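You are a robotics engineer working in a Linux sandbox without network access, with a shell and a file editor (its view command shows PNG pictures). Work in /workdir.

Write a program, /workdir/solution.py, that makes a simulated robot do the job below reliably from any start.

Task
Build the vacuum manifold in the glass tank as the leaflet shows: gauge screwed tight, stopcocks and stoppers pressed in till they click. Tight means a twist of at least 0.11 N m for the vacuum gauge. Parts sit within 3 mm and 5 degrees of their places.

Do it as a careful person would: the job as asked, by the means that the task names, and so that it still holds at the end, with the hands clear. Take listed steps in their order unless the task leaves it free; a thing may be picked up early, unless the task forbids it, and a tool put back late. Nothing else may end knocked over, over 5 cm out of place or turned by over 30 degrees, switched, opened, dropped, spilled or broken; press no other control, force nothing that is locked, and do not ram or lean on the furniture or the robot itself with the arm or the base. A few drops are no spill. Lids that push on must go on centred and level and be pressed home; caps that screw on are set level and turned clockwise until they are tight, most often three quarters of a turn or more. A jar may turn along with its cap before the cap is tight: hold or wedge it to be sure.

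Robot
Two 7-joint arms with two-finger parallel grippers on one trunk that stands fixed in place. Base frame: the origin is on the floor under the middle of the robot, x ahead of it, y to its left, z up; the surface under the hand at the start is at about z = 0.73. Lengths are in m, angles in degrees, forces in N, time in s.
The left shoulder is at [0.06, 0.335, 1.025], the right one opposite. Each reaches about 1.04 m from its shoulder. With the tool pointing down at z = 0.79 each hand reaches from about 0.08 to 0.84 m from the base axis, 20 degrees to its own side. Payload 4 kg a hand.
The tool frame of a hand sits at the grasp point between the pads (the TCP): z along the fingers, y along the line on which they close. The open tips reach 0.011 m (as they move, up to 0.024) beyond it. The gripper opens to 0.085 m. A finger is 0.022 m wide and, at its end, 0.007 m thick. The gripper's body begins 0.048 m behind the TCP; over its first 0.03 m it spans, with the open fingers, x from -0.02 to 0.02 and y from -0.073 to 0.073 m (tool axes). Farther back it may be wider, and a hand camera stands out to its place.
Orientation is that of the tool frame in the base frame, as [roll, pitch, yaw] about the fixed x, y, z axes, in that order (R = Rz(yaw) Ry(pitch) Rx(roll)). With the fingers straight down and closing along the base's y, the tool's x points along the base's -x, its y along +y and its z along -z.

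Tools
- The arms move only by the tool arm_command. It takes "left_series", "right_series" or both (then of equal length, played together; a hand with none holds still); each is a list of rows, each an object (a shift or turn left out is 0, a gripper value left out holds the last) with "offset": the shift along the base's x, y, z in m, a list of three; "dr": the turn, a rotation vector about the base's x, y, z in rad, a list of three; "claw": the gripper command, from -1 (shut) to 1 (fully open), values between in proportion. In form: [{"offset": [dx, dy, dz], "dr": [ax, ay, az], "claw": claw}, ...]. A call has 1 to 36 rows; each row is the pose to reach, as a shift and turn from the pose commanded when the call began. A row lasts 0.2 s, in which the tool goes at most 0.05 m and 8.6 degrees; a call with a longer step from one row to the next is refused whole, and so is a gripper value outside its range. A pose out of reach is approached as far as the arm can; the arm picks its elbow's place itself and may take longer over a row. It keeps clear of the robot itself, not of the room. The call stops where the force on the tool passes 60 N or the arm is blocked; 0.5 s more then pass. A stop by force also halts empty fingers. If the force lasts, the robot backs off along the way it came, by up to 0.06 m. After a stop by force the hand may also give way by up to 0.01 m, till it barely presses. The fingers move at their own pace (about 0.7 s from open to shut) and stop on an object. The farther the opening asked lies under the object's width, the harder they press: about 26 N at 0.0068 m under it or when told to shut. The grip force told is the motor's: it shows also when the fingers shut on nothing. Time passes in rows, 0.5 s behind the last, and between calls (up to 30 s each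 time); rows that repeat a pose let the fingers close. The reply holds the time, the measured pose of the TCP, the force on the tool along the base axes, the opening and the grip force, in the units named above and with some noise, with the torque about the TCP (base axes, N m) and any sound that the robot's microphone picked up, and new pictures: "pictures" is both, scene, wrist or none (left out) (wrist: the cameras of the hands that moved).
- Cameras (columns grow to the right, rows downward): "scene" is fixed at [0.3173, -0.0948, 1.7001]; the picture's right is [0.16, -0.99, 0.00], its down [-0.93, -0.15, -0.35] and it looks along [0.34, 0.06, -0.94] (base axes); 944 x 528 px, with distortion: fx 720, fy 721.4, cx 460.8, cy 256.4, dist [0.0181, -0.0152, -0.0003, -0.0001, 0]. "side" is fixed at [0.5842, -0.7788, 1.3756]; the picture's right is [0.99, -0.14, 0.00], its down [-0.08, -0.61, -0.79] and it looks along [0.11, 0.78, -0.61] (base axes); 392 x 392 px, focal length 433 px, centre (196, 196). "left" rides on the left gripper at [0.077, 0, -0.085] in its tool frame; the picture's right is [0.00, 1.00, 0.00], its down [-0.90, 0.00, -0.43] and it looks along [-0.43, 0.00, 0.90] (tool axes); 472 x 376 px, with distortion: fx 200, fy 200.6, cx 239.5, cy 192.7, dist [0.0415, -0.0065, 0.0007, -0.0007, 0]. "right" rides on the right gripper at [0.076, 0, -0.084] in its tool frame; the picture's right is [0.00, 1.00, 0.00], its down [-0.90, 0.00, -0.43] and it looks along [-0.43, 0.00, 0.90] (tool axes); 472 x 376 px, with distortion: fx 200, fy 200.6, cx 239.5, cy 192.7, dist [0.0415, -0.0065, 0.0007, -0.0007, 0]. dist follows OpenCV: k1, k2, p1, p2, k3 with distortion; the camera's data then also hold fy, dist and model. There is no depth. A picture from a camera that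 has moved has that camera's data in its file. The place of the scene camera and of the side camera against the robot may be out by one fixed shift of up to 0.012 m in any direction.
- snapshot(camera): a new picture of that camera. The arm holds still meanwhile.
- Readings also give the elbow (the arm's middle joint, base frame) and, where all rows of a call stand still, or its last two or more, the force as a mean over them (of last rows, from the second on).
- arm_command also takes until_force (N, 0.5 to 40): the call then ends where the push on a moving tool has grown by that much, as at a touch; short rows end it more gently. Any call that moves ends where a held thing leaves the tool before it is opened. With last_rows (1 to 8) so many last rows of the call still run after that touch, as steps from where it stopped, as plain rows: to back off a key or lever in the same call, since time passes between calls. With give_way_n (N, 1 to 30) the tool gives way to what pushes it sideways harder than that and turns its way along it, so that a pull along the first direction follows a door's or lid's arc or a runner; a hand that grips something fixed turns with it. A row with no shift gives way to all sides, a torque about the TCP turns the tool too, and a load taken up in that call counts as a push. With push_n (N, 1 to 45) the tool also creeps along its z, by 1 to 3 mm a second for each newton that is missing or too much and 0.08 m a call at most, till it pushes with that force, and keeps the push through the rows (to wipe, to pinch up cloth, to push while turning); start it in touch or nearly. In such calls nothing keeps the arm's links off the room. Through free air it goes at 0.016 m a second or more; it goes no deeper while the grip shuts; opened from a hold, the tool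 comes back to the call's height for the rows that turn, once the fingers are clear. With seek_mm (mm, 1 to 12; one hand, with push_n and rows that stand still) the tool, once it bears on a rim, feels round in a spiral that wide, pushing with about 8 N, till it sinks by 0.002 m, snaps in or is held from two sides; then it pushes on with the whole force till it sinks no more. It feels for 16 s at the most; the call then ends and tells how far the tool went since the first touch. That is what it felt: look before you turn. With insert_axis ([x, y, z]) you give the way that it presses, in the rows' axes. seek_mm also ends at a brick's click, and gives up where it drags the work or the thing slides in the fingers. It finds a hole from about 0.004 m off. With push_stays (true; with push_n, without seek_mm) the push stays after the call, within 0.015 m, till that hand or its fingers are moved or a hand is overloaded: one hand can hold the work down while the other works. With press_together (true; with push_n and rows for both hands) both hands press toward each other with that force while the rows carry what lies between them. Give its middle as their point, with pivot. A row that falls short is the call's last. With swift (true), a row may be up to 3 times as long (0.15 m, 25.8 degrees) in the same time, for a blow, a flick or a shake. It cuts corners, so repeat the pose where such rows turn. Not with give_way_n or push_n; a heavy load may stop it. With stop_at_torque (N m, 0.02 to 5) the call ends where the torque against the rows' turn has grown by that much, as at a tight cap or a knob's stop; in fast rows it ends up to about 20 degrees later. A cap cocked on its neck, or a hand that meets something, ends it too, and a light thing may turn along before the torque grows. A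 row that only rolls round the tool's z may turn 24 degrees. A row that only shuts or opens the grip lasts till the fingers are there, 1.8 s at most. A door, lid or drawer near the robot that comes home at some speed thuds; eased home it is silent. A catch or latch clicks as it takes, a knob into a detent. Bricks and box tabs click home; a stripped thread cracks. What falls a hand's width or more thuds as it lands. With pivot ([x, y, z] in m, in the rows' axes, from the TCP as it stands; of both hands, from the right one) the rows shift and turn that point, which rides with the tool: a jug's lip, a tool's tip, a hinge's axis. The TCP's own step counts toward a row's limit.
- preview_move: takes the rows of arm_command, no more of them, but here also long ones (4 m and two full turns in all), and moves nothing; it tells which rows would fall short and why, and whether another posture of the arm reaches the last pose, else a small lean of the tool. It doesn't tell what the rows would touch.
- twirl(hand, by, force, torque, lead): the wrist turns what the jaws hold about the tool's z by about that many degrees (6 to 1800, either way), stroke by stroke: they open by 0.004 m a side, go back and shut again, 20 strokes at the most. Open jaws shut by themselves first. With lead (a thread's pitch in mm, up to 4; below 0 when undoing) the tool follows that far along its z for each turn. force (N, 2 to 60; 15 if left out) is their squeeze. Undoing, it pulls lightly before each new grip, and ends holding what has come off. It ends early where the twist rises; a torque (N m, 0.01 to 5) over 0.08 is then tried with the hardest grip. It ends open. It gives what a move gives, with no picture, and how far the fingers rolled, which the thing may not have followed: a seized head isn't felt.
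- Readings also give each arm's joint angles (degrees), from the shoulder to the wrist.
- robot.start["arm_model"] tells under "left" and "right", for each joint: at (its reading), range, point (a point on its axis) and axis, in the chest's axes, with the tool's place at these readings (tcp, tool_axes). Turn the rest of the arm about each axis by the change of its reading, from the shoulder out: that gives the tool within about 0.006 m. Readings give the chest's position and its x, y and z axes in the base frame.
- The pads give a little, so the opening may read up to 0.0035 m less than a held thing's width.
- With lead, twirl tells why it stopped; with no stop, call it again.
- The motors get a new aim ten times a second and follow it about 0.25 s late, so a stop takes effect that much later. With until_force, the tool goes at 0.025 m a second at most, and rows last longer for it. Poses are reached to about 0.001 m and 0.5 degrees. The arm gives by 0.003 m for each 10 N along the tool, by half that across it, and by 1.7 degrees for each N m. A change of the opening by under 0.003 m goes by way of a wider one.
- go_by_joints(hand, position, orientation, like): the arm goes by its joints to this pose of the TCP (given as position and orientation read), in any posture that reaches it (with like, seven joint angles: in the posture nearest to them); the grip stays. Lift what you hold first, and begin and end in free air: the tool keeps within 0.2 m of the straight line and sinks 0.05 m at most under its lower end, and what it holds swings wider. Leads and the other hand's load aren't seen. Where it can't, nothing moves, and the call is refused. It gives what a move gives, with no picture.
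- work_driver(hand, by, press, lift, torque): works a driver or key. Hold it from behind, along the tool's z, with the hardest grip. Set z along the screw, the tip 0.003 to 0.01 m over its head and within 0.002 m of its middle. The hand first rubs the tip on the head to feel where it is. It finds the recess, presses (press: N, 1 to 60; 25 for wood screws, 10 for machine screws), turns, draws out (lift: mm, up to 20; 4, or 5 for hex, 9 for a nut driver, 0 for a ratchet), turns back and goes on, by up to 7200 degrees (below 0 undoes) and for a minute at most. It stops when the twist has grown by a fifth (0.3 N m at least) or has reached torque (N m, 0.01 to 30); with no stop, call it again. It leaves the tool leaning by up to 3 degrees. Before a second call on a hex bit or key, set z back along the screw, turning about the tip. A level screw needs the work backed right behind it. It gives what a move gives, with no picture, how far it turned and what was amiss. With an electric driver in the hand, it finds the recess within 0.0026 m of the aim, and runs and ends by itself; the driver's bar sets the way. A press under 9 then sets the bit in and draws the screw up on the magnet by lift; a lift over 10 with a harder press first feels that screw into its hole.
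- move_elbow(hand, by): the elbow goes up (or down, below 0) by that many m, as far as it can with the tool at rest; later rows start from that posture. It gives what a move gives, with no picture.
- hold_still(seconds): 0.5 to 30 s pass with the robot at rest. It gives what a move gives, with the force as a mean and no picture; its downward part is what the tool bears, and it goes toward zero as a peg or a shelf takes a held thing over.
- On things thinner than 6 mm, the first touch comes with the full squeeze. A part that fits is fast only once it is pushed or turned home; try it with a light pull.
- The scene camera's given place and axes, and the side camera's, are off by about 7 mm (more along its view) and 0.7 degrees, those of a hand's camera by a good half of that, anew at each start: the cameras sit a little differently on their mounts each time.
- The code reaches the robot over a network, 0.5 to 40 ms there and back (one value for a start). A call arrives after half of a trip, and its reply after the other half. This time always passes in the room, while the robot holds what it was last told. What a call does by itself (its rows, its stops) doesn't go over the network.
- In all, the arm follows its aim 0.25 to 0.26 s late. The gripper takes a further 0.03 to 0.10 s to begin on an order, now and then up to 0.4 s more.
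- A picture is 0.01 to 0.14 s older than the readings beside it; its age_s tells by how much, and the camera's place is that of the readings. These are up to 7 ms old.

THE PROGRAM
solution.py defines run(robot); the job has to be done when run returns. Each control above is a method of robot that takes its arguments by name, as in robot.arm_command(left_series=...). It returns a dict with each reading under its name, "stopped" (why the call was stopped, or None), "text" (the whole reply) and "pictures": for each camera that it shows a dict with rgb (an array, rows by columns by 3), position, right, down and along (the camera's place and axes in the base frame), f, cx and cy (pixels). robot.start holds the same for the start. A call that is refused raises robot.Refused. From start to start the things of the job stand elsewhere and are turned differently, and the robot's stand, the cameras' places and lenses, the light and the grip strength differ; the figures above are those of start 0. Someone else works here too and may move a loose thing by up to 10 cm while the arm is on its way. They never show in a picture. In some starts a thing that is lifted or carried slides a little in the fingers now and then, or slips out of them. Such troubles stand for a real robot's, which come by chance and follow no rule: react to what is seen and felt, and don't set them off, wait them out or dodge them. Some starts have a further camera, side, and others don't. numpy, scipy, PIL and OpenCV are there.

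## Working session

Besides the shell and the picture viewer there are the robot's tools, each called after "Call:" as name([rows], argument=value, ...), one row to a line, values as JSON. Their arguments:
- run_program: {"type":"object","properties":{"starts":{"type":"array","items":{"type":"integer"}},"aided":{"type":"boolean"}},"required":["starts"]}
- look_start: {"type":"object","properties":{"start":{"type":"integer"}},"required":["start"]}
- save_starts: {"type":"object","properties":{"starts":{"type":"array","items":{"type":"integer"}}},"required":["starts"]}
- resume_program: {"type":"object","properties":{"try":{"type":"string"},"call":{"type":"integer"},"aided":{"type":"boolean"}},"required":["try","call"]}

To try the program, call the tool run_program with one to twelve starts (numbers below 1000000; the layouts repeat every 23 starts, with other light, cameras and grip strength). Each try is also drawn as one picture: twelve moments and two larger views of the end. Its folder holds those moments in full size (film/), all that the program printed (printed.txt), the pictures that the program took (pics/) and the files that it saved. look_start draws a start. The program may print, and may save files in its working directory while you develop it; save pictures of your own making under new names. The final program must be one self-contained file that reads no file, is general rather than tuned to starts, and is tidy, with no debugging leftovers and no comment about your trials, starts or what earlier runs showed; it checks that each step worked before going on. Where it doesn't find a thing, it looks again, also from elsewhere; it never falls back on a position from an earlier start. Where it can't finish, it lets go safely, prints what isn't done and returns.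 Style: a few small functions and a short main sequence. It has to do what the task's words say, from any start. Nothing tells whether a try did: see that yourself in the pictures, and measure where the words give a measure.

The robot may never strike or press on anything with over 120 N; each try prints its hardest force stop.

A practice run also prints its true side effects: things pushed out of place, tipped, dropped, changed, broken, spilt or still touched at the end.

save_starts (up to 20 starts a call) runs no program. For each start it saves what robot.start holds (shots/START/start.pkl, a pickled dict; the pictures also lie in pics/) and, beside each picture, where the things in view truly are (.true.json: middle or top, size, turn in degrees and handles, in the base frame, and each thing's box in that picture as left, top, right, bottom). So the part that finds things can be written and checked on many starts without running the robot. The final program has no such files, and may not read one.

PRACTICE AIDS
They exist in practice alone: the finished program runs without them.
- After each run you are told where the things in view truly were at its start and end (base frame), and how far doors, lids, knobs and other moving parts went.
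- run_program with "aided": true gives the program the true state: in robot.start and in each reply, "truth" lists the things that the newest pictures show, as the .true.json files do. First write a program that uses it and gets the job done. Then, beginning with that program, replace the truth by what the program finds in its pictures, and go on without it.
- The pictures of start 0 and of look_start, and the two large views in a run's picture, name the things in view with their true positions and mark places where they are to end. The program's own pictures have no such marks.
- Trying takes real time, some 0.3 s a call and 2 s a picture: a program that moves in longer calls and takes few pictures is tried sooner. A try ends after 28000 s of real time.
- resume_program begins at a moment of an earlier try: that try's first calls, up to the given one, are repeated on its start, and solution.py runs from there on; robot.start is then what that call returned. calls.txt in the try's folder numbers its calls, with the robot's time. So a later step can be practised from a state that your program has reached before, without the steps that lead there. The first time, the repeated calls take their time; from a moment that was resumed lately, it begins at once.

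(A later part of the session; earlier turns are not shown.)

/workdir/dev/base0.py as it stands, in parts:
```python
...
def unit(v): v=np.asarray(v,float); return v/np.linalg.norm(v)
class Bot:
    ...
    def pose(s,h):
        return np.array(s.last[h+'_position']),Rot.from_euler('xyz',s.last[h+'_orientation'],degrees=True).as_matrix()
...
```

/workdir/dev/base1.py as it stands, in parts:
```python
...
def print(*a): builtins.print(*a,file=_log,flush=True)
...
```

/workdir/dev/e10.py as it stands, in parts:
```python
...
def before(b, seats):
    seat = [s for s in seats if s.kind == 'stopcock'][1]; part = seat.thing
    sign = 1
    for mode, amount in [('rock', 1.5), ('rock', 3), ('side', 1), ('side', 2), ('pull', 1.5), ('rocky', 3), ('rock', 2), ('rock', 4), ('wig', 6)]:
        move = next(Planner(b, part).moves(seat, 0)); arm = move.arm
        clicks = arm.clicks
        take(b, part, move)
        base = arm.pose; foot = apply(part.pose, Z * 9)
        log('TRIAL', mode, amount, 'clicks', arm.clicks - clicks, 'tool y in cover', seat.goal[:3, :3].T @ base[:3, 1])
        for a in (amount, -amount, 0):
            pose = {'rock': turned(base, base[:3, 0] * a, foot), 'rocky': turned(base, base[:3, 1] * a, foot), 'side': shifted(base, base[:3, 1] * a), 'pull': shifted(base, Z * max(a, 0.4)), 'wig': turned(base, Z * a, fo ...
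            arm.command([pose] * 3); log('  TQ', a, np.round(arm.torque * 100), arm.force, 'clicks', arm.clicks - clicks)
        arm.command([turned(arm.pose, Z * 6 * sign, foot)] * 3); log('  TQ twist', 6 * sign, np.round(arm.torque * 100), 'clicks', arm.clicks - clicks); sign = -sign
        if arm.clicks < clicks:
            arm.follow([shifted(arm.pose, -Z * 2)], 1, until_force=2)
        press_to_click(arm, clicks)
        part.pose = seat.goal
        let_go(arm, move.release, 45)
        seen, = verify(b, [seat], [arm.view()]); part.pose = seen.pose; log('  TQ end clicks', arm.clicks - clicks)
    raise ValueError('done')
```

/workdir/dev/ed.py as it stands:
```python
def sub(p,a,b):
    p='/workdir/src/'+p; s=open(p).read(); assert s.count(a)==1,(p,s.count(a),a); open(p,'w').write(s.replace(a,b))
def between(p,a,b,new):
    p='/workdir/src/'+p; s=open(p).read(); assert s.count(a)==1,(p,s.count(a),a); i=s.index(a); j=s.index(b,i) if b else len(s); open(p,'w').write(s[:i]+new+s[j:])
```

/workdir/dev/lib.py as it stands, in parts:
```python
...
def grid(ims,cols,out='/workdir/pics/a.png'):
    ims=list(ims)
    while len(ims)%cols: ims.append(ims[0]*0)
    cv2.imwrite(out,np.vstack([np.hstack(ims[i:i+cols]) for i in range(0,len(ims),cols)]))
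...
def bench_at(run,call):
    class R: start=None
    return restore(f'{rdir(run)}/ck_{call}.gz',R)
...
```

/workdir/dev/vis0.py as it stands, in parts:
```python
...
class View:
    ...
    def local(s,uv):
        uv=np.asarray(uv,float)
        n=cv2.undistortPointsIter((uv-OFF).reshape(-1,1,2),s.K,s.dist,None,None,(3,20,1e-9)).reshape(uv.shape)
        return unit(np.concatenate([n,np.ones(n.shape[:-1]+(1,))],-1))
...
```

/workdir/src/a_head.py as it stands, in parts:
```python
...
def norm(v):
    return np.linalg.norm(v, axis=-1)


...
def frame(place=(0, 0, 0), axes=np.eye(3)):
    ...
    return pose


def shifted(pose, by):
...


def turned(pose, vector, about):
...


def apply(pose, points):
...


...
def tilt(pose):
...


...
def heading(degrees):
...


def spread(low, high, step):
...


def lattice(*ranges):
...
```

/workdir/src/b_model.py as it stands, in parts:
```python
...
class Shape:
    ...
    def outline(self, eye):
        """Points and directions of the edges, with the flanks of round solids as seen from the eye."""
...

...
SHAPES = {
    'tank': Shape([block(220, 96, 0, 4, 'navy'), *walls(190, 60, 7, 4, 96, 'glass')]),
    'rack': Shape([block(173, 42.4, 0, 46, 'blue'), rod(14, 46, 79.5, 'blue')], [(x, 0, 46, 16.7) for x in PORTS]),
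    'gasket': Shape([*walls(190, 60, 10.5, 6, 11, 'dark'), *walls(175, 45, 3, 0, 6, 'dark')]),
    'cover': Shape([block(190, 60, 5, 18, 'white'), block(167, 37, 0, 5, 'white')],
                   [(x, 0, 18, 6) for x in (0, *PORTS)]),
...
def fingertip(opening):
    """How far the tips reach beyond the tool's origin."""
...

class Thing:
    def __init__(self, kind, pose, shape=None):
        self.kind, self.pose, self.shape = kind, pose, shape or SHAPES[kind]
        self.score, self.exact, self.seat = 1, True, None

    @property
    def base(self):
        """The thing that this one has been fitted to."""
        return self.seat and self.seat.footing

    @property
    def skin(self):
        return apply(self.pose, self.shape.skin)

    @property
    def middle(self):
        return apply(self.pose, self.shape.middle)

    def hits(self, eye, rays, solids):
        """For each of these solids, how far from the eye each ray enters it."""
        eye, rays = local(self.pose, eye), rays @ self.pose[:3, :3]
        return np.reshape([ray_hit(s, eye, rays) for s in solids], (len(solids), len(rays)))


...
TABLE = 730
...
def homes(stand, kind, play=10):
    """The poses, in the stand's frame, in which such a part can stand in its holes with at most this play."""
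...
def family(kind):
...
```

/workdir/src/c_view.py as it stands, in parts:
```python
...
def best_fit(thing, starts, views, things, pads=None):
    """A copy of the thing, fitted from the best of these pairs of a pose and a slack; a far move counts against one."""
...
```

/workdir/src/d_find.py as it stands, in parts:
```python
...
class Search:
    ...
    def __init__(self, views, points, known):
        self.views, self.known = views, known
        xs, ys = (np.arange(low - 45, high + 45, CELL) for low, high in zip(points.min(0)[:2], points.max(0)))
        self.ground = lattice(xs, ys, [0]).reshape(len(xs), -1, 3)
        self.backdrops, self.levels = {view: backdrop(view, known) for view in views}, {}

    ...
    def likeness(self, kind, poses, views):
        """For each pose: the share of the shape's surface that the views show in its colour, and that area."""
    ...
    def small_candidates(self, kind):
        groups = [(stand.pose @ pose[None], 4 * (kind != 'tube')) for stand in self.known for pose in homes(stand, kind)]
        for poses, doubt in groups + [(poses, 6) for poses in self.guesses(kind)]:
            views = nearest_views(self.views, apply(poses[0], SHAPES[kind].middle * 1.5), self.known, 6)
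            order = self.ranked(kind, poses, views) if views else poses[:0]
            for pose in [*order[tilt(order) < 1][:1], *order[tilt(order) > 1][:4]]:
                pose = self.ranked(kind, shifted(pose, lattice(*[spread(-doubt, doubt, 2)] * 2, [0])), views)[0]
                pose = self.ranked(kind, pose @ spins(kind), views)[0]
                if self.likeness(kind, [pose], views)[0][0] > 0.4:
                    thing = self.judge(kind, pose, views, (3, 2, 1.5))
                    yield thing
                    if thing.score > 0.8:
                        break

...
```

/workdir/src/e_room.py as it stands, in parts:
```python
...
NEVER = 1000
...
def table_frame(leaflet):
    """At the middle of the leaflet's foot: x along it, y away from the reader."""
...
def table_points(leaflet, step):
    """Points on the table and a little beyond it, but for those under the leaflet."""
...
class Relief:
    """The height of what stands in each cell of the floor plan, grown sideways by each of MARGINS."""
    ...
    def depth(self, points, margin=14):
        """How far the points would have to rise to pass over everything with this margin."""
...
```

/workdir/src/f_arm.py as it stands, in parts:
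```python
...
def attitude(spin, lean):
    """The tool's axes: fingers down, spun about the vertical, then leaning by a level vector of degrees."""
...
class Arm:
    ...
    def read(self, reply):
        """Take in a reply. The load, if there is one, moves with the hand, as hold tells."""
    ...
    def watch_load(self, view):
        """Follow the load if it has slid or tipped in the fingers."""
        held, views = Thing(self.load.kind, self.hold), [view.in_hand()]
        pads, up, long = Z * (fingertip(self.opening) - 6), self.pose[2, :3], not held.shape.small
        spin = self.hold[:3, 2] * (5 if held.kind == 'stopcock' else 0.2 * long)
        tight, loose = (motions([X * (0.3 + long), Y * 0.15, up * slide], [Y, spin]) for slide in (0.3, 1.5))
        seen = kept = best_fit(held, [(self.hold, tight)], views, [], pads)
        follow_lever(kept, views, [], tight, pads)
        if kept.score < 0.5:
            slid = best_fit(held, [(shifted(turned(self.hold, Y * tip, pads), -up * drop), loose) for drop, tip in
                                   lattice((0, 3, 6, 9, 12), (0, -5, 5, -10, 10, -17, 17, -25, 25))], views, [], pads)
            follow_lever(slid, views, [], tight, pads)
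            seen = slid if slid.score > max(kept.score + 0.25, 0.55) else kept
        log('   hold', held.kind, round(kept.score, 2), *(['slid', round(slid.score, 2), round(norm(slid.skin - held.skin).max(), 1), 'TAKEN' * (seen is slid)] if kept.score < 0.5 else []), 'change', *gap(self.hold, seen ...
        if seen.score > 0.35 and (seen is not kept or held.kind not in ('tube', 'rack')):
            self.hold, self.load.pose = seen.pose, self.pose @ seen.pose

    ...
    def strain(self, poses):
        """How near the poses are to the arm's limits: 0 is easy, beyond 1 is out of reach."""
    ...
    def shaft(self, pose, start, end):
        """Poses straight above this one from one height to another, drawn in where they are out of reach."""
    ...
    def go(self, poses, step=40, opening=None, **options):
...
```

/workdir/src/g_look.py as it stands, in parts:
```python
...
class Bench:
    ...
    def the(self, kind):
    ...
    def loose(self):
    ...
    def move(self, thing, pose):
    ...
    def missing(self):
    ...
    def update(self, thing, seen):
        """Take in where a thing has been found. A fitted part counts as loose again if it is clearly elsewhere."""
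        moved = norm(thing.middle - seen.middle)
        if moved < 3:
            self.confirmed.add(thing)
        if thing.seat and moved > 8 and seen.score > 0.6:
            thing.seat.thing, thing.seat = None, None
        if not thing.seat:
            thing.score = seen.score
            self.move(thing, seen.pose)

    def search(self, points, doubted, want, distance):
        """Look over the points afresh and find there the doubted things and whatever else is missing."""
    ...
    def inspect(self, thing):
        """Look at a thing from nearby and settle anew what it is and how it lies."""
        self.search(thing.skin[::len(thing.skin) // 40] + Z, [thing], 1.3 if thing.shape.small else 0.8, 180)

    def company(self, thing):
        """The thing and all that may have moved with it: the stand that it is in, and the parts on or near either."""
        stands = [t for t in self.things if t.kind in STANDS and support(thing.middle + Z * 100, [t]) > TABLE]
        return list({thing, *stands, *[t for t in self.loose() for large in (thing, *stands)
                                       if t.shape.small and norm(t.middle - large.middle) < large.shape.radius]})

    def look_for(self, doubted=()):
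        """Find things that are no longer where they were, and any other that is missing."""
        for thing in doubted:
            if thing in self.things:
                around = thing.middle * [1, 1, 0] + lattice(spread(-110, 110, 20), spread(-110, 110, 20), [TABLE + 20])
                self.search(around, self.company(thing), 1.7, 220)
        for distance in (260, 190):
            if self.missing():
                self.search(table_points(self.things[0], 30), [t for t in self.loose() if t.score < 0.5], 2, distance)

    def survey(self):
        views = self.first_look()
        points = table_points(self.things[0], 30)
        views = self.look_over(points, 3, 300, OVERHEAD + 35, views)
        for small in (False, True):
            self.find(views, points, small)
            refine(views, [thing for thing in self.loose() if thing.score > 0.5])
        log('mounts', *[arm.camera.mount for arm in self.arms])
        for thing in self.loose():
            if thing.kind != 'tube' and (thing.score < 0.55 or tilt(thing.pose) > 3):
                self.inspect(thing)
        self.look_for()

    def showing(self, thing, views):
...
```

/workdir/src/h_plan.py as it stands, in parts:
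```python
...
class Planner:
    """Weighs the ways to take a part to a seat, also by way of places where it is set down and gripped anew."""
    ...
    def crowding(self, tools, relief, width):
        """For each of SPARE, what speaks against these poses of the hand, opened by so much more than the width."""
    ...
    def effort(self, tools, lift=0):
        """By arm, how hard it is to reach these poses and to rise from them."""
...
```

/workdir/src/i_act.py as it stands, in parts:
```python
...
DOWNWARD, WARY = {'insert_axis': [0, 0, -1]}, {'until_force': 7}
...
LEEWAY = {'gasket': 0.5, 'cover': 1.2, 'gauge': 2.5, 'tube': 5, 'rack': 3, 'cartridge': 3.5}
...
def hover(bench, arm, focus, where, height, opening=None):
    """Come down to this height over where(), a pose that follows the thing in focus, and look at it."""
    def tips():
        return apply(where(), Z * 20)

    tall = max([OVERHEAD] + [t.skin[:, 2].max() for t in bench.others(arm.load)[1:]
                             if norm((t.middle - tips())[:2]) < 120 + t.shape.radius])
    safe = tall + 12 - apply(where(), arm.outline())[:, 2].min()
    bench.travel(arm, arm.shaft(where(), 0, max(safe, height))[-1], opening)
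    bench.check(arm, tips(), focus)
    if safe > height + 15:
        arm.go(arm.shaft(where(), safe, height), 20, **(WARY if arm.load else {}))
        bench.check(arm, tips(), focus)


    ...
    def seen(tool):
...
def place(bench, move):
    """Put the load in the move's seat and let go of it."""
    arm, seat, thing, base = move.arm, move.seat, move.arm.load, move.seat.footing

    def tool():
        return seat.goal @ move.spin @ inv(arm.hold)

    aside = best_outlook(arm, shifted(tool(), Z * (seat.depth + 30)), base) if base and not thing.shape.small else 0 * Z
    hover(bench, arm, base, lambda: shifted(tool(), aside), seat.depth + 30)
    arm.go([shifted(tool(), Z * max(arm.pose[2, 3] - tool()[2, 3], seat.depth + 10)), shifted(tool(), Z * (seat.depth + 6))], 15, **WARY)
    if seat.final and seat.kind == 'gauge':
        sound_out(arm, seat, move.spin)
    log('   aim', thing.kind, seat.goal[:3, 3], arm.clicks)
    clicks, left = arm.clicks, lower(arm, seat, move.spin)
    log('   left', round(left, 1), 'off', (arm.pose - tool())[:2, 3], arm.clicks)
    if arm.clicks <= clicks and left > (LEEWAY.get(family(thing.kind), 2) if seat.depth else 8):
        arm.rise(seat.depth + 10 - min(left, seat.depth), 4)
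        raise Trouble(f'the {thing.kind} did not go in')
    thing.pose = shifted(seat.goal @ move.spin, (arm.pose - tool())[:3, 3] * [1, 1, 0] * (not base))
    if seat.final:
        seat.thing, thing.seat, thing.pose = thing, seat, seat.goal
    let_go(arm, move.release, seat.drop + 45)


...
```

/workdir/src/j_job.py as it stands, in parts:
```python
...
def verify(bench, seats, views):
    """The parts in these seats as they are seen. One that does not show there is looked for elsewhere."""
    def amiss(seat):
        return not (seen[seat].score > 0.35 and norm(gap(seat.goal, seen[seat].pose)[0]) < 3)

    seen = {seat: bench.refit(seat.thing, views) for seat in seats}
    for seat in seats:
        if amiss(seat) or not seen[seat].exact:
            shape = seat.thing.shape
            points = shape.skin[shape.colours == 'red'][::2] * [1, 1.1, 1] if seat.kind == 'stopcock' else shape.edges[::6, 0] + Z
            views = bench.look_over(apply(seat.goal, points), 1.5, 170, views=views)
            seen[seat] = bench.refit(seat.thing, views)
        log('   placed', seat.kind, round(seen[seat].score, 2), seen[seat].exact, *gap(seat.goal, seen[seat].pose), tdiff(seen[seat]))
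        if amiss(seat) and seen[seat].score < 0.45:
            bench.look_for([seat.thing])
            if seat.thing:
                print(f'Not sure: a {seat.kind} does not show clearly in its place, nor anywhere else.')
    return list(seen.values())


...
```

```bash
cd /workdir/dev; cat > e70.py <<'EOF'
from ed import *
sub('d_find.py', """        self.views, self.known = views, known
""", """        self.views, self.known, self.region = views, known, KDTree(points[:, :2])
""")
sub('d_find.py', """        groups = [(stand.pose @ pose[None], 4 * (kind != 'tube')) for stand in self.known for pose in homes(stand, kind)]
""", """        groups = [(stand.pose @ pose[None], 4 * (kind != 'tube')) for stand in self.known for pose in homes(stand, kind)
                  if self.region.query((stand.pose @ pose)[:2, 3])[0] < 45]
""")
sub('d_find.py', "if self.likeness(kind, [pose], views)[0][0] > 0.4:", "if self.likeness(kind, [pose], views)[0][0] > 0.3:")
sub('f_arm.py', """        if kept.score < 0.5:
            slid = best_fit(held, [(shifted(turned(self.hold, Y * tip, pads), -up * drop), loose) for drop, tip in
                                   lattice((0, 3, 6, 9, 12), (0, -5, 5, -10, 10, -17, 17, -25, 25))], views, [], pads)
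""", """        if kept.score < 0.5:
            drops = (0, 3, 6, 9) if abs(unit(held.middle - views[0].eye) @ up) < 0.9 or long else (0,)
            slid = best_fit(held, [(shifted(turned(self.hold, Y * tip, pads), -up * drop), loose) for drop, tip in
                                   lattice(drops, (0, -5, 5, -10, 10, -17, 17, -25, 25))], views, [], pads)
""")
sub('g_look.py', """        if thing.seat and moved > 8 and seen.score > 0.6:
            thing.seat.thing, thing.seat = None, None
""", """        if thing.seat and moved > 8 and seen.score > 0.6:
            thing.seat.vacate()
""")
sub('h_plan.py', """    @property
    def footing(self):""", """    def vacate(self):
        self.thing.seat, self.thing = None, None

    @property
    def footing(self):""")
sub('g_look.py', """        for thing in doubted:
            if thing in self.things:
                around = thing.middle * [1, 1, 0] + lattice(spread(-110, 110, 20), spread(-110, 110, 20), [TABLE + 20])
                self.search(around, self.company(thing), 1.7, 220)
        for distance in (260, 190):
            if self.missing():
                self.search(table_points(self.things[0], 30), [t for t in self.loose() if t.score < 0.5], 2, distance)
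""", """        for thing in doubted:
            if thing in self.things:
                around = thing.middle * [1, 1, 0] + lattice(spread(-110, 110, 20), spread(-110, 110, 20), [TABLE + 20])
                self.search(around, self.company(thing), 1.7, 220)
        self.inspect_doubtful()
        for distance in (260, 190):
            if self.missing():
                self.search(table_points(self.things[0], 30), [t for t in self.loose() if t.score < 0.5], 2, distance)
                self.inspect_doubtful()
""")
sub('g_look.py', """        for thing in self.loose():
            if thing.kind != 'tube' and (thing.score < 0.55 or tilt(thing.pose) > 3):
                self.inspect(thing)
        self.look_for()
""", """        self.look_for()
""")
sub('g_look.py', """    def company(self, thing):""", """    def inspect_doubtful(self):
        for thing in self.loose():
            if not thing.inspected and thing.kind != 'tube' and (thing.score < 0.55 or tilt(thing.pose) > 3):
                self.inspect(thing)

    def company(self, thing):""")
sub('g_look.py', """        self.search(thing.skin[::len(thing.skin) // 40] + Z, [thing], 1.3 if thing.shape.small else 0.8, 180)
""", """        self.search(thing.skin[::len(thing.skin) // 40] + Z, [thing], 1.3 if thing.shape.small else 0.8, 180)
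        thing.inspected = True
""")
sub('g_look.py', """            thing.score = seen.score
            self.move(thing, seen.pose)
""", """            thing.score, thing.inspected = seen.score, thing.inspected and moved < 3
            self.move(thing, seen.pose)
""")
sub('b_model.py', "self.score, self.exact, self.seat = 1, True, None", "self.score, self.exact, self.inspected, self.seat = 1, True, False, None")
sub('i_act.py', """    safe = tall + 12 - apply(where(), arm.outline())[:, 2].min()
""", """    outline = apply(where(), arm.outline())
    safe = max(tall + 12 - outline[:, 2].min(), min(Relief(bench.things[:1], bench.beside).depth(outline, 0), 250))
""")
sub('i_act.py', "arm.go(arm.shaft(where(), safe, height), 20, **(WARY if arm.load else {}))", "arm.go(arm.shaft(where(), safe, height), 20, **WARY)")
sub('i_act.py', """    if arm.clicks <= clicks and left > (LEEWAY.get(family(thing.kind), 2) if seat.depth else 8):
""", """    if arm.clicks <= clicks and (seat.final and seat.kind == 'stopcock' or left > (LEEWAY.get(family(thing.kind), 2) if seat.depth else 8)):
""")
sub('j_job.py', """            bench.look_for([seat.thing])
            if seat.thing:
""", """            part = seat.thing
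            if seen[seat].score < 0.2:
                seat.vacate()
            bench.look_for([part])
            if seat.thing:
""")
EOF
python3 e70.py; cat t67.py; cat lib.py | head -80; cat debug.py
```

```text
exec(open('/workdir/dev/lib.py').read())
run='038_start20'
for ck in (91,887):
    b,seats=bench_at(run,ck); b.blocked=[]
    t=min(b.loose(),key=lambda t:norm(t.middle-[796,-34,739])); P=Planner(b,t)
    print(t.middle,'pickups',np.sort(P.pickups.ravel())[:6],'tank',b.the('tank').middle, 'leaflet',b.things[0].pose[:3,3],local(table_frame(b.things[0]),t.middle),local(b.the('tank').pose,t.middle))
    tools=t.pose@P.tools; e=P.effort(tools); c=P.crowding(tools.reshape(-1,4,4),P.now,P.width).min(1).reshape(tools.shape[:2])+P.own
    ok=c<NEVER
    st=np.array([a.strain(tools) for a in b.arms]).min(0)
    rows=sorted((round(st[i,j],2),i*15,round(180-tilt(tools[i,j])),round(c[i,j],1)) for i,j in np.argwhere(ok))
    print(len(rows),rows[:8])
    print([(m.arm.hand,round(m.cost,1),m.width,round(180-tilt(t.pose@m.grasp))) for m in itertools.islice(P.pinches(),5)])
import pickle,glob,json,time,sys,os
import numpy as np,cv2
for f in sorted(glob.glob('/workdir/src/[a-y]_*.py')): exec(compile(open(f).read(),f,'exec'))
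np.set_printoptions(precision=2,suppress=True,linewidth=200)
NAME={'manifold tank':'tank','collecting rack':'rack','tank gasket':'gasket','manifold cover':'cover','collecting tube':'tube','vacuum gauge':'gauge','stopcock':'stopcock','cartridge stopper':'stopper'}
def truth(n):
    out={}
    for f in sorted(glob.glob(f'/workdir/shots/{n%23}/pics/*.true.json')):
        for t in json.load(open(f))['things']: out[(t['name'],tuple(t['centre']))]=t
    return list(out.values())
def tthing(t):
    k=NAME.get(t['name'],t['name'].split()[0]); R=turn(Z*t['yaw'])
    return Thing(k,frame(np.array(t['centre'])*1000-R@(SHAPES[k].middle-Y*2.7*(k=='stopcock')),R))
def load(run,tags=('survey',)):
    shots,log=pickle.load(open(f'/workdir/runs/{run}/shots.pkl','rb'))
    mk=lambda p,m:View(p['cam'],p,frame(np.array(p['state'][p['cam']+'_position'])*1000,Rotation.from_euler('xyz',p['state'][p['cam']+'_orientation'],degrees=True).as_matrix()),p['state'][p['cam']+'_grip_width']*1000,m)
    V=[mk(p,np.zeros(6)) for p in shots if p['tag']=='survey']
    mounts,cloud=calibrate(V)
    V=[mk(p,mounts[p['cam']]) for p in shots if p['tag']=='survey']
    return V,mounts,cloud,[(p,mk(p,mounts[p['cam']])) for p in shots if p['tag']!='survey' and p['cam'] in HANDS]
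def draw(view,things,box=None,s=3,others=None,gamma=1):
    im=view.rgb[...,::-1]
    x0,y0,x1,y1=box or (0,0,472,376)
    M=np.float32([[s,0,(0.5-x0)*s-0.5],[0,s,(0.5-y0)*s-0.5]])
    im=cv2.warpAffine(im,M,(int((x1-x0)*s),int((y1-y0)*s)),flags=cv2.INTER_CUBIC); im=(255*(im/255.)**gamma).astype(np.uint8)
    for t in things:
        P=apply(t.pose,t.shape.outline(local(t.pose,view.eye))[0]); P=P[~hidden(view.eye,P,others or things)]
        for u in view.pixels(P)@M[:,:2].T+M[:,2]:
            if abs(u).max()<5000: cv2.circle(im,(int(round(u[0])),int(round(u[1]))),1 if s>2.5 else 0,(0,0,255),-1)
    return im
def crop(view,thing,size=300,pad=1.15,things=None,gamma=1,show=True):
    c=view.pixels(thing.middle); r=max(8,pad*thing.shape.radius*200/local(view.pose,thing.middle)[2])
    return cv2.resize(draw(view,[thing] if show else [],(c[0]-r,c[1]-r,c[0]+r,c[1]+r),size/2/r,things,gamma),(size,size))
def best_views(V,t,n):
    ok=[v for v in V if v.sees(v.pixels(apply(t.pose,t.shape.skin[::7]))).mean()>0.9]
    return sorted(ok,key=lambda v:norm(v.eye-t.middle))[:n]
def grid(ims,cols,out='/workdir/pics/a.png'):
    ims=list(ims)
    while len(ims)%cols: ims.append(ims[0]*0)
    cv2.imwrite(out,np.vstack([np.hstack(ims[i:i+cols]) for i in range(0,len(ims),cols)]))
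CAM=frame((77, 0, -85), np.array([[0, 1, 0], [-0.9026, 0, -0.4306], [-0.4306, 0, 0.9026]]).T)
def pics_of(run):
    shots,extra=pickle.load(open(f'/workdir/runs/{run}/shots.pkl','rb')); out=[]
    for p in shots:
        h=p['cam']; p['rgb']=cv2.imdecode(p['rgb'],1); st=p['state']
        if h+'_position' in st: out.append((h,p,frame(np.array(st[h+'_position'])*1000,Rotation.from_euler('xyz',st[h+'_orientation'],degrees=True).as_matrix()),st[h+'_grip_width']*1000))
        else: out.append((h,p,frame(np.array(p['position'])*1000,np.column_stack([p[k] for k in('right','down','along')]))@inv(CAM),85))
    return out,extra
def load2(run,n=None):
    P,extra=pics_of(run)
    V=[View(*p,CAM,np.zeros(6)) for p in P[:12]]; cloud=calibrate(V); mounts={v.hand:v.mount for v in V}
    V=[View(*p,CAM,mounts[p[0]]) for p in P[:n]]
    tone={h:usual_table_tone([v for v in V[:12] if v.hand==h]) for h in HANDS}
    for v in V: classify(v,tone[v.hand])
    return V,find_leaflet(V[:12],cloud)

_d=open('/workdir/dev/debug.py').read()
exec(_d[_d.index('class _P'):]); _calls=[0]
def log(*a): pass
def tdiff(t): return ''
def shots_of(run): return pickle.load(open(glob.glob(f'/workdir/runs/{run}*/shots.pkl')[0],'rb'))[0]
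def view_of(p,b):
    p=dict(p); p['rgb']=cv2.imdecode(p['rgb'],1); h=p['cam']; s=p['state']; arm=b.arms[h=='right']
    tool=frame(np.array(s[h+'_position'])*1000,Rotation.from_euler('xyz',s[h+'_orientation'],degrees=True).as_matrix())
    v=View(h,p,tool,s[h+'_grip_width']*1000,getattr(arm,'socket',CAM),arm.camera.mount); classify(v,arm.tone); return v
def rdir(run): return sorted(glob.glob(f'/workdir/runs/{run}*'),key=len)[0]
def shots_of(run): return pickle.load(open(rdir(run)+'/shots.pkl','rb'))[0]
def bench_at(run,call):
    class R: start=None
    return restore(f'{rdir(run)}/ck_{call}.gz',R)
def first_bench(run): return bench_at(run,sorted(int(f.split('ck_')[1][:-3]) for f in glob.glob(rdir(run)+'/ck_*'))[0])[0]
def true_of(p,thing):
    same=[t for t in p['state'].get('truth',[]) if NAME.get(t['name'],t['name'].split()[0])==thing.kind]
    mid=apply(thing.pose,thing.shape.middle-Y*2.7*(thing.kind=='stopcock'))
    t=min(same,key=lambda t:norm(np.array(t['centre'])*1000-mid),default=None)
    return (np.array(t['centre'])*1000-mid,t) if t and norm(np.array(t['centre'])*1000-mid)<30 else (None,None)
def recal(run,n=21):
    """bench of an old run with the mounts worked out anew"""
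    S=shots_of(run); b=first_bench(run); old=[a.camera.mount for a in b.arms]
    for a in b.arms: a.camera.mount=np.zeros(6); a.socket=CAM

# ---- development only
import pickle, time, builtins, traceback, io
np.set_printoptions(precision=1, suppress=True, linewidth=200)
_log = open('log.txt', 'w'); _shots = []; _calls = [0]; _t0 = time.time(); _now = [0]; _truth = []; _arms = []
def log(*a): builtins.print(f'[{_calls[0]} {_now[0]:.0f}]', *a, file=_log, flush=True)
_NAME = {'manifold tank': 'tank', 'collecting rack': 'rack', 'tank gasket': 'gasket', 'manifold cover': 'cover', 'collecting tube': 'tube', 'vacuum gauge': 'gauge', 'stopcock': 'stopcock', 'cartridge stopper': 'stopper'}
def tdiff(thing):
    """truth minus estimate"""
    same = [t for t in _truth if _NAME.get(t['name'], t['name'].split()[0]) == thing.kind]
    mid = apply(thing.pose, thing.shape.middle - Y * 2.7 * (thing.kind == 'stopcock'))
    if not same: return ''
    t = min(same, key=lambda t: norm(np.array(t['centre']) * 1000 - mid)); d = np.array(t['centre']) * 1000 - mid
    per = {'stopcock': 360, 'tank': 360}.get(thing.kind, 0 if thing.shape.small else 180)
    if norm(d) > 30: return 'T?'
    return f"T{d} tilt {t['tilt']}" + (f" dyaw {(t['yaw'] - bearing(thing.pose[:3, 0]) + per / 2) % per - per / 2:.1f}" if per else '')
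class Spy:
    def __init__(s, robot): s.r = robot; s.start = robot.start; s.Refused = robot.Refused; s.last = dict(robot.start)
    def __getattr__(s, name):
        if name.startswith('__'): raise AttributeError(name)
        def call(**kw):
            try: r = getattr(s.r, name)(**kw)
            except s.Refused as e: log('REFUSED', name, e); raise
            s.last.update(r); _calls[0] += 1; _now[0] = r.get('time_s', _now[0])
            ex = [l for l in r['text'].split('\n') if l and not any(l.startswith(k) for k in ('left_', 'right_', 'time_s', 'chest', 'left joints', 'right joints'))]
            if name == 'snapshot':
                h = kw['camera']; p = dict(r['pictures'][h]); p['rgb'] = cv2.imencode('.png', p['rgb'])[1]; _truth[:] = r.get('truth') or []
                _shots.append(dict(p, held=[(a.load.kind, a.hold) for a in _arms if a.hand == h and a.load][-1:], cam=h, call=_calls[0], state={k: v for k, v in s.last.items() if k not in ('pictures', 'text', 'arm_model')})); log('  snap', len(_shots) - 1, h)
            elif name == 'preview_move':
                if 'every row is in reach' not in r['text']: log('  preview', ' '.join(ex)[:300])
            else:
                h = kw.get('hand') or ('left' if 'left_series' in kw else 'right' if 'right_series' in kw else s.__dict__.get('h', 'left')); rows = kw.get(h + '_series', []); s.h = h
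                log('  ', h[0], name[:3], len(rows), *[f'{k}={v}' for k, v in kw.items() if 'series' not in k and k not in ('insert_axis', 'position', 'orientation', 'like', 'hand')], 'p', np.array(r[h + '_position']) * 1000, 'w', round(r[h + '_grip_width'] * 1000, 1),
                    'F', r[h + '_ft_force'], 'Mz', r[h + '_wrist_torque'][2], *(['q', np.int_(r[h + '_joint angles']), 'el', round(r[h + '_elbow'][2], 2)] if len(rows) > 8 else []), *[e[:60] if e.startswith('stopped in') and 'changed by' in e else e[:250] for e in ex])
            return r
        return call
_pic = Arm.picture
def _picture(a): _arms[:] = [a]; return _pic(a)
Arm.picture = _picture
def save(extra=None): pickle.dump((_shots, extra), open('shots.pkl', 'wb'))
class _P(pickle.Pickler):
    def persistent_id(s, o):
        if isinstance(o, type) and globals().get(o.__name__) is o and o.__module__ == Thing.__module__: return ('class', o.__name__)
        if isinstance(o, Spy): return ('robot', 0)
        if o is LEAFLET: return ('class', 'LEAFLET')
        if isinstance(o, Shape): return ('shape', next(k for k in SHAPES if SHAPES[k] is o))
def dump(obj, name):
    import gzip
    with gzip.open(name, 'wb', 1) as f: _P(f).dump(obj)
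def undump(name, robot):
    import gzip
    class U(pickle.Unpickler):
        def persistent_load(s, p): return globals()[p[1]] if p[0] == 'class' else robot if p[0] == 'robot' else SHAPES[p[1]]
    return U(gzip.open(name)).load()
def checkpoint(bench, seats):
    b = copy.copy(bench); b.wall = b.beside = None; b.arms = [copy.copy(a) for a in bench.arms]
    for a in b.arms:
        a.camera = copy.copy(a.camera); a.camera.rgb = a.camera.smooth = a.camera.classes = None
    dump((b, seats, _calls[0]), f'ck_{_calls[0]}.gz'); log('CHECKPOINT', _calls[0])
def restore(name, robot):
    b, seats, _calls[0] = undump(name, robot); b.wall, b.beside = surroundings(b.things[0]); return b, seats
```

```bash
cd /workdir/dev; cat > e71.py <<'EOF'
from ed import *
sub('b_model.py', """class Thing:
    def __init__(self, kind, pose, shape=None):
        self.kind, self.pose, self.shape = kind, pose, shape or SHAPES[kind]
        self.score, self.exact, self.inspected, self.seat = 1, True, False, None
""", """class Thing:
    score, exact, inspected, seat = 1, True, False, None

    def __init__(self, kind, pose, shape=None):
        self.kind, self.pose, self.shape = kind, pose, shape or SHAPES[kind]
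""")
EOF
python3 e71.py; cat > t68.py <<'EOF'
exec(open('/workdir/dev/lib.py').read())
run='038_start20'
ims=[]
for ck in (91,887):
    b,seats=bench_at(run,ck); b.blocked=[]
    t=min(b.loose(),key=lambda t:norm(t.middle-[796,-34,739]))
    R=Relief(b.things,b.wall); h=R.layers[0].reshape(R.SIZE)
    im=cv2.applyColorMap(np.uint8(np.clip((h-TABLE)*1.3,0,255)),cv2.COLORMAP_TURBO)[250:500,280:520][::-1,::-1]
    ims.append(cv2.resize(im,None,fx=2.5,fy=2.5,interpolation=cv2.INTER_NEAREST))
    print(t.middle, local(table_frame(b.things[0]),t.middle),local(b.the('tank').pose,t.middle), b.the('tank').middle)
grid(ims,2)
EOF
python3 t68.py; python3 t67.py
```

```text
[796.29 -34.34 739.3 ] [114.66 -49.35   9.3 ] [114.45  83.99   9.3 ] [656.   -12.62 778.  ]
[796.29 -34.34 739.3 ] [114.66 -49.35   9.3 ] [114.65  83.84   9.3 ] [655.91 -12.72 778.  ]
[796.29 -34.34 739.3 ] pickups [1002.61 1002.61 1002.67 1002.67 1002.78 1002.78] tank [656.   -12.62 778.  ] leaflet [750.36  81.73 730.  ] [114.66 -49.35   9.3 ] [114.45  83.99   9.3 ]
315 [(np.float64(1.55), np.int64(15), 8, np.float64(2.2)), (np.float64(1.55), np.int64(15), 8, np.float64(3.1)), (np.float64(1.55), np.int64(195), 8, np.float64(2.2)), (np.float64(1.55), np.int64(195), 8, np.float64(3.1)), (np.float64(1.55), np.int64(210), 8, np.float64(2.2)), (np.float64(1.55), np.int64(210), 8, np.float64(3.1)), (np.float64(1.56), np.int64(15), 8, np.float64(6.5)), (np.float64(1.56), np.int64(195), 8, np.float64(1.4))]
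[]
[796.29 -34.34 739.3 ] pickups [1002.61 1002.61 1002.67 1002.67 1002.78 1002.78] tank [655.91 -12.72 778.  ] leaflet [750.36  81.73 730.  ] [114.66 -49.35   9.3 ] [114.65  83.84   9.3 ]
234 [(np.float64(1.7), np.int64(90), 35, np.float64(8.4)), (np.float64(1.71), np.int64(60), 8, np.float64(8.2)), (np.float64(1.71), np.int64(90), 35, np.float64(8.0)), (np.float64(1.71), np.int64(240), 8, np.float64(8.2)), (np.float64(1.72), np.int64(60), 8, np.float64(3.0)), (np.float64(1.72), np.int64(60), 8, np.float64(7.3)), (np.float64(1.72), np.int64(240), 8, np.float64(3.0)), (np.float64(1.72), np.int64(240), 8, np.float64(7.3))]
[]
```

View /workdir/pics/a.png

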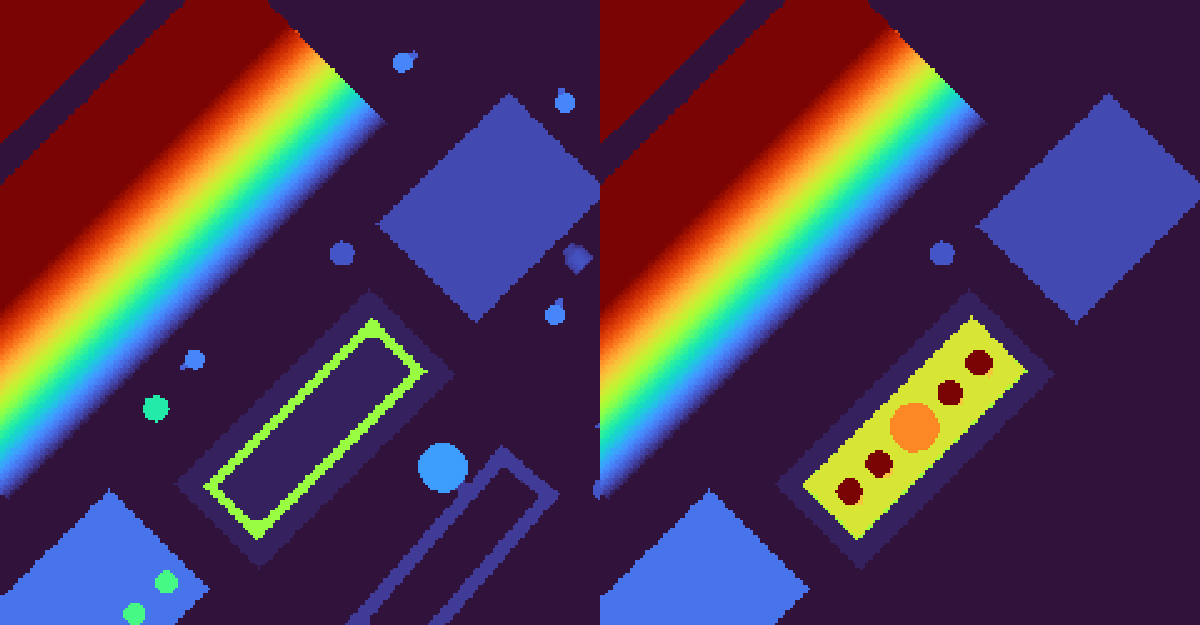

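```bash
cd /workdir/dev; cat > t69.py <<'EOF'
exec(open('/workdir/dev/lib.py').read())
run='038_start20'
for ck in (91,887):
    b,seats=bench_at(run,ck); b.blocked=[]
    t=min(b.loose(),key=lambda t:norm(t.middle-[796,-34,739])); P=Planner(b,t)
    for off in (8,-8,15,-15,22,-22):
        tools=t.pose@P.tools@frame(Y*off); e=P.effort(tools)
        flat=tools.reshape(-1,4,4)
        c=np.maximum(P.crowding(flat,P.now,P.width+2*abs(off)).min(1),P.crowding(flat,P.now,P.width).min(1)).reshape(tools.shape[:2])+P.own
        tot=c+e
        idx=np.argwhere(tot<NEVER)
        rows=sorted((round(float(tot[a,i,j]),1),'lr'[a],int(i*15),round(180-tilt(tools[i,j])),round(float(c[i,j]-P.own[i,j]),1),round(float(b.arms[a].strain(tools[i,j])),2)) for a,i,j in idx)
        print(ck,off,len(rows),rows[:5])
EOF
python3 t69.py
```

```text
91 8 0 []
91 -8 2 [(9.6, 'r', 225, 16, 6.0, 0.86), (10.4, 'r', 225, 16, 6.0, 0.86)]
91 15 0 []
91 -15 0 []
91 22 0 []
91 -22 0 []
887 8 0 []
887 -8 0 []
887 15 0 []
887 -15 0 []
887 22 0 []
887 -22 0 []
```

```bash
cd /workdir/dev; cat > t70.py <<'EOF'
exec(open('/workdir/dev/lib.py').read())
run='038_start20'
rng=np.random.default_rng(0)
for ck in (91,887):
    b,seats=bench_at(run,ck); b.blocked=[]
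    t=min(b.loose(),key=lambda t:norm(t.middle-[796,-34,739])); P=Planner(b,t)
    N=150000
    spin=rng.uniform(0,360,N); la=rng.uniform(8,58,N); ld=rng.uniform(0,360,N)
    axes=attitude(spin,heading(ld)*la[:,None])
    tools=frame(t.pose[:3,3]+Z*13.4,axes)
    ok=(np.abs(axes[:,2,1])<0.35)&(P.effort(tools@frame(Z*-20)).min(0)<NEVER)
    tools,la,ld,spin=tools[ok],la[ok],ld[ok],spin[ok]; print(len(tools))
    for off in (0,10,-10,20,-20):
      for dx in (0,6,-6):
        T=tools@frame([dx,off,4-fingertip(18)])
        c=np.maximum(P.crowding(T,P.now,P.width+2*abs(off)).min(1),P.crowding(T,P.now,P.width).min(1))+P.effort(T)
        idx=np.argwhere(c<NEVER)
        rows=sorted((round(float(c[a,i]),1),'lr'[a],int(spin[i]),int(la[i]),int(ld[i]),round(float(T[i,2,1]),2),round(float(b.arms[a].strain(T[i])),2)) for a,i in idx)
        print(ck,off,dx,len(rows),rows[:3])
EOF
time python3 t70.py
```

```text
17309
91 0 0 278 [(2.6, 'l', 45, 19, 322, -0.33, 0.96), (2.6, 'l', 50, 20, 319, -0.34, 0.94), (2.6, 'l', 53, 19, 326, -0.33, 0.96)]
91 0 6 411 [(2.6, 'l', 50, 20, 319, -0.34, 0.92), (2.6, 'l', 234, 20, 330, 0.35, 0.88), (2.6, 'r', 147, 17, 39, -0.28, 0.84)]
91 0 -6 164 [(2.6, 'l', 53, 20, 329, -0.34, 0.9), (2.6, 'l', 54, 20, 330, -0.35, 0.87), (2.6, 'l', 57, 20, 327, -0.35, 0.9)]
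91 10 0 103 [(2.7, 'r', 339, 18, 49, 0.29, 0.89), (2.8, 'r', 339, 18, 50, 0.31, 0.86), (2.8, 'r', 342, 18, 50, 0.3, 0.86)]
91 10 6 159 [(3.1, 'r', 151, 15, 34, -0.23, 0.85), (3.3, 'l', 173, 25, 306, 0.31, 0.87), (3.3, 'l', 174, 25, 306, 0.32, 0.86)]
91 10 -6 107 [(2.7, 'r', 333, 17, 43, 0.28, 0.95), (2.8, 'r', 324, 19, 49, 0.34, 0.86), (2.8, 'r', 325, 17, 44, 0.3, 0.97)]
91 -10 0 157 [(2.7, 'r', 160, 18, 49, -0.3, 0.84), (2.7, 'r', 165, 16, 45, -0.25, 0.94), (2.8, 'r', 160, 19, 53, -0.31, 0.89)]
91 -10 6 260 [(2.7, 'r', 152, 17, 40, -0.28, 0.91), (2.7, 'r', 152, 18, 43, -0.3, 0.89), (2.8, 'r', 148, 18, 47, -0.32, 0.89)]
91 -10 -6 84 [(3.1, 'l', 72, 21, 321, -0.34, 0.95), (3.1, 'l', 75, 21, 321, -0.33, 0.95), (3.1, 'l', 75, 22, 320, -0.34, 0.88)]
91 20 0 128 [(2.8, 'r', 342, 18, 50, 0.3, 0.95), (2.9, 'r', 333, 19, 50, 0.32, 0.96), (2.9, 'r', 338, 20, 52, 0.33, 0.92)]
91 20 6 193 [(2.7, 'r', 356, 18, 53, 0.26, 0.89), (2.9, 'r', 236, 19, 354, 0.3, 0.91), (2.9, 'r', 344, 21, 59, 0.35, 0.86)]
91 20 -6 89 [(2.9, 'r', 327, 20, 45, 0.34, 0.85), (2.9, 'r', 329, 20, 48, 0.35, 0.89), (3.5, 'r', 327, 18, 34, 0.29, 0.94)]
91 -20 0 171 [(2.7, 'r', 169, 17, 42, -0.24, 0.93), (2.7, 'r', 183, 16, 45, -0.19, 0.96), (2.8, 'r', 160, 18, 49, -0.3, 0.94)]
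91 -20 6 212 [(2.8, 'r', 152, 20, 42, -0.33, 0.77), (2.9, 'r', 157, 20, 49, -0.33, 0.93), (3.0, 'r', 154, 20, 50, -0.35, 0.9)]
91 -20 -6 122 [(2.6, 'r', 183, 15, 42, -0.17, 0.96), (2.7, 'r', 176, 17, 52, -0.25, 0.92), (2.7, 'r', 182, 17, 54, -0.23, 0.96)]
17160
887 0 0 13 [(8.6, 'r', 220, 18, 61, -0.11, 0.96), (8.9, 'r', 216, 23, 70, -0.22, 0.93), (9.5, 'l', 91, 31, 288, -0.15, 0.93)]
887 0 6 103 [(3.8, 'l', 175, 22, 310, 0.27, 0.94), (4.5, 'l', 77, 32, 288, -0.28, 0.86), (4.5, 'l', 178, 26, 309, 0.34, 0.66)]
887 0 -6 0 []
887 10 0 3 [(8.8, 'l', 257, 23, 315, 0.34, 0.85), (8.9, 'l', 257, 24, 314, 0.34, 0.82), (9.0, 'l', 172, 25, 301, 0.34, 0.86)]
887 10 6 19 [(4.7, 'l', 172, 25, 301, 0.34, 0.96), (8.4, 'r', 228, 18, 44, 0.02, 0.86), (8.7, 'l', 258, 20, 325, 0.33, 0.96)]
887 10 -6 1 [(8.9, 'l', 255, 24, 312, 0.34, 0.87)]
887 -10 0 55 [(3.7, 'l', 77, 30, 294, -0.31, 0.84), (3.7, 'l', 78, 29, 295, -0.3, 0.88), (3.7, 'l', 78, 29, 295, -0.3, 0.9)]
887 -10 6 102 [(4.0, 'l', 74, 33, 288, -0.3, 0.98), (4.1, 'l', 70, 34, 288, -0.35, 0.93), (4.1, 'l', 71, 33, 288, -0.34, 0.94)]
887 -10 -6 4 [(7.1, 'l', 96, 24, 303, -0.18, 0.98), (8.9, 'l', 93, 23, 307, -0.22, 0.94), (9.0, 'l', 97, 23, 305, -0.19, 0.96)]
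887 20 0 9 [(9.5, 'l', 266, 23, 318, 0.31, 0.95), (9.5, 'l', 267, 25, 318, 0.33, 0.79), (9.5, 'l', 268, 25, 317, 0.32, 0.83)]
887 20 6 25 [(5.9, 'l', 264, 23, 325, 0.35, 0.88), (8.4, 'r', 229, 17, 31, 0.09, 0.92), (8.4, 'r', 229, 17, 34, 0.08, 0.95)]
887 20 -6 8 [(9.6, 'l', 268, 28, 313, 0.34, 0.65), (9.7, 'l', 279, 29, 309, 0.25, 0.66), (9.7, 'l', 280, 26, 307, 0.21, 0.89)]
887 -20 0 53 [(3.8, 'l', 75, 30, 297, -0.34, 0.91), (3.8, 'l', 79, 32, 299, -0.34, 0.74), (4.2, 'l', 86, 29, 304, -0.3, 0.78)]
887 -20 6 75 [(4.0, 'l', 79, 35, 295, -0.34, 0.71), (4.2, 'r', 145, 18, 41, -0.31, 0.96), (4.4, 'l', 75, 30, 297, -0.34, 0.91)]
887 -20 -6 26 [(4.1, 'l', 80, 28, 307, -0.35, 0.75), (4.2, 'l', 78, 26, 304, -0.32, 0.96), (4.2, 'l', 83, 27, 306, -0.31, 0.85)]
real	4m3.662s
user	3m12.336s
sys	0m45.519s
```

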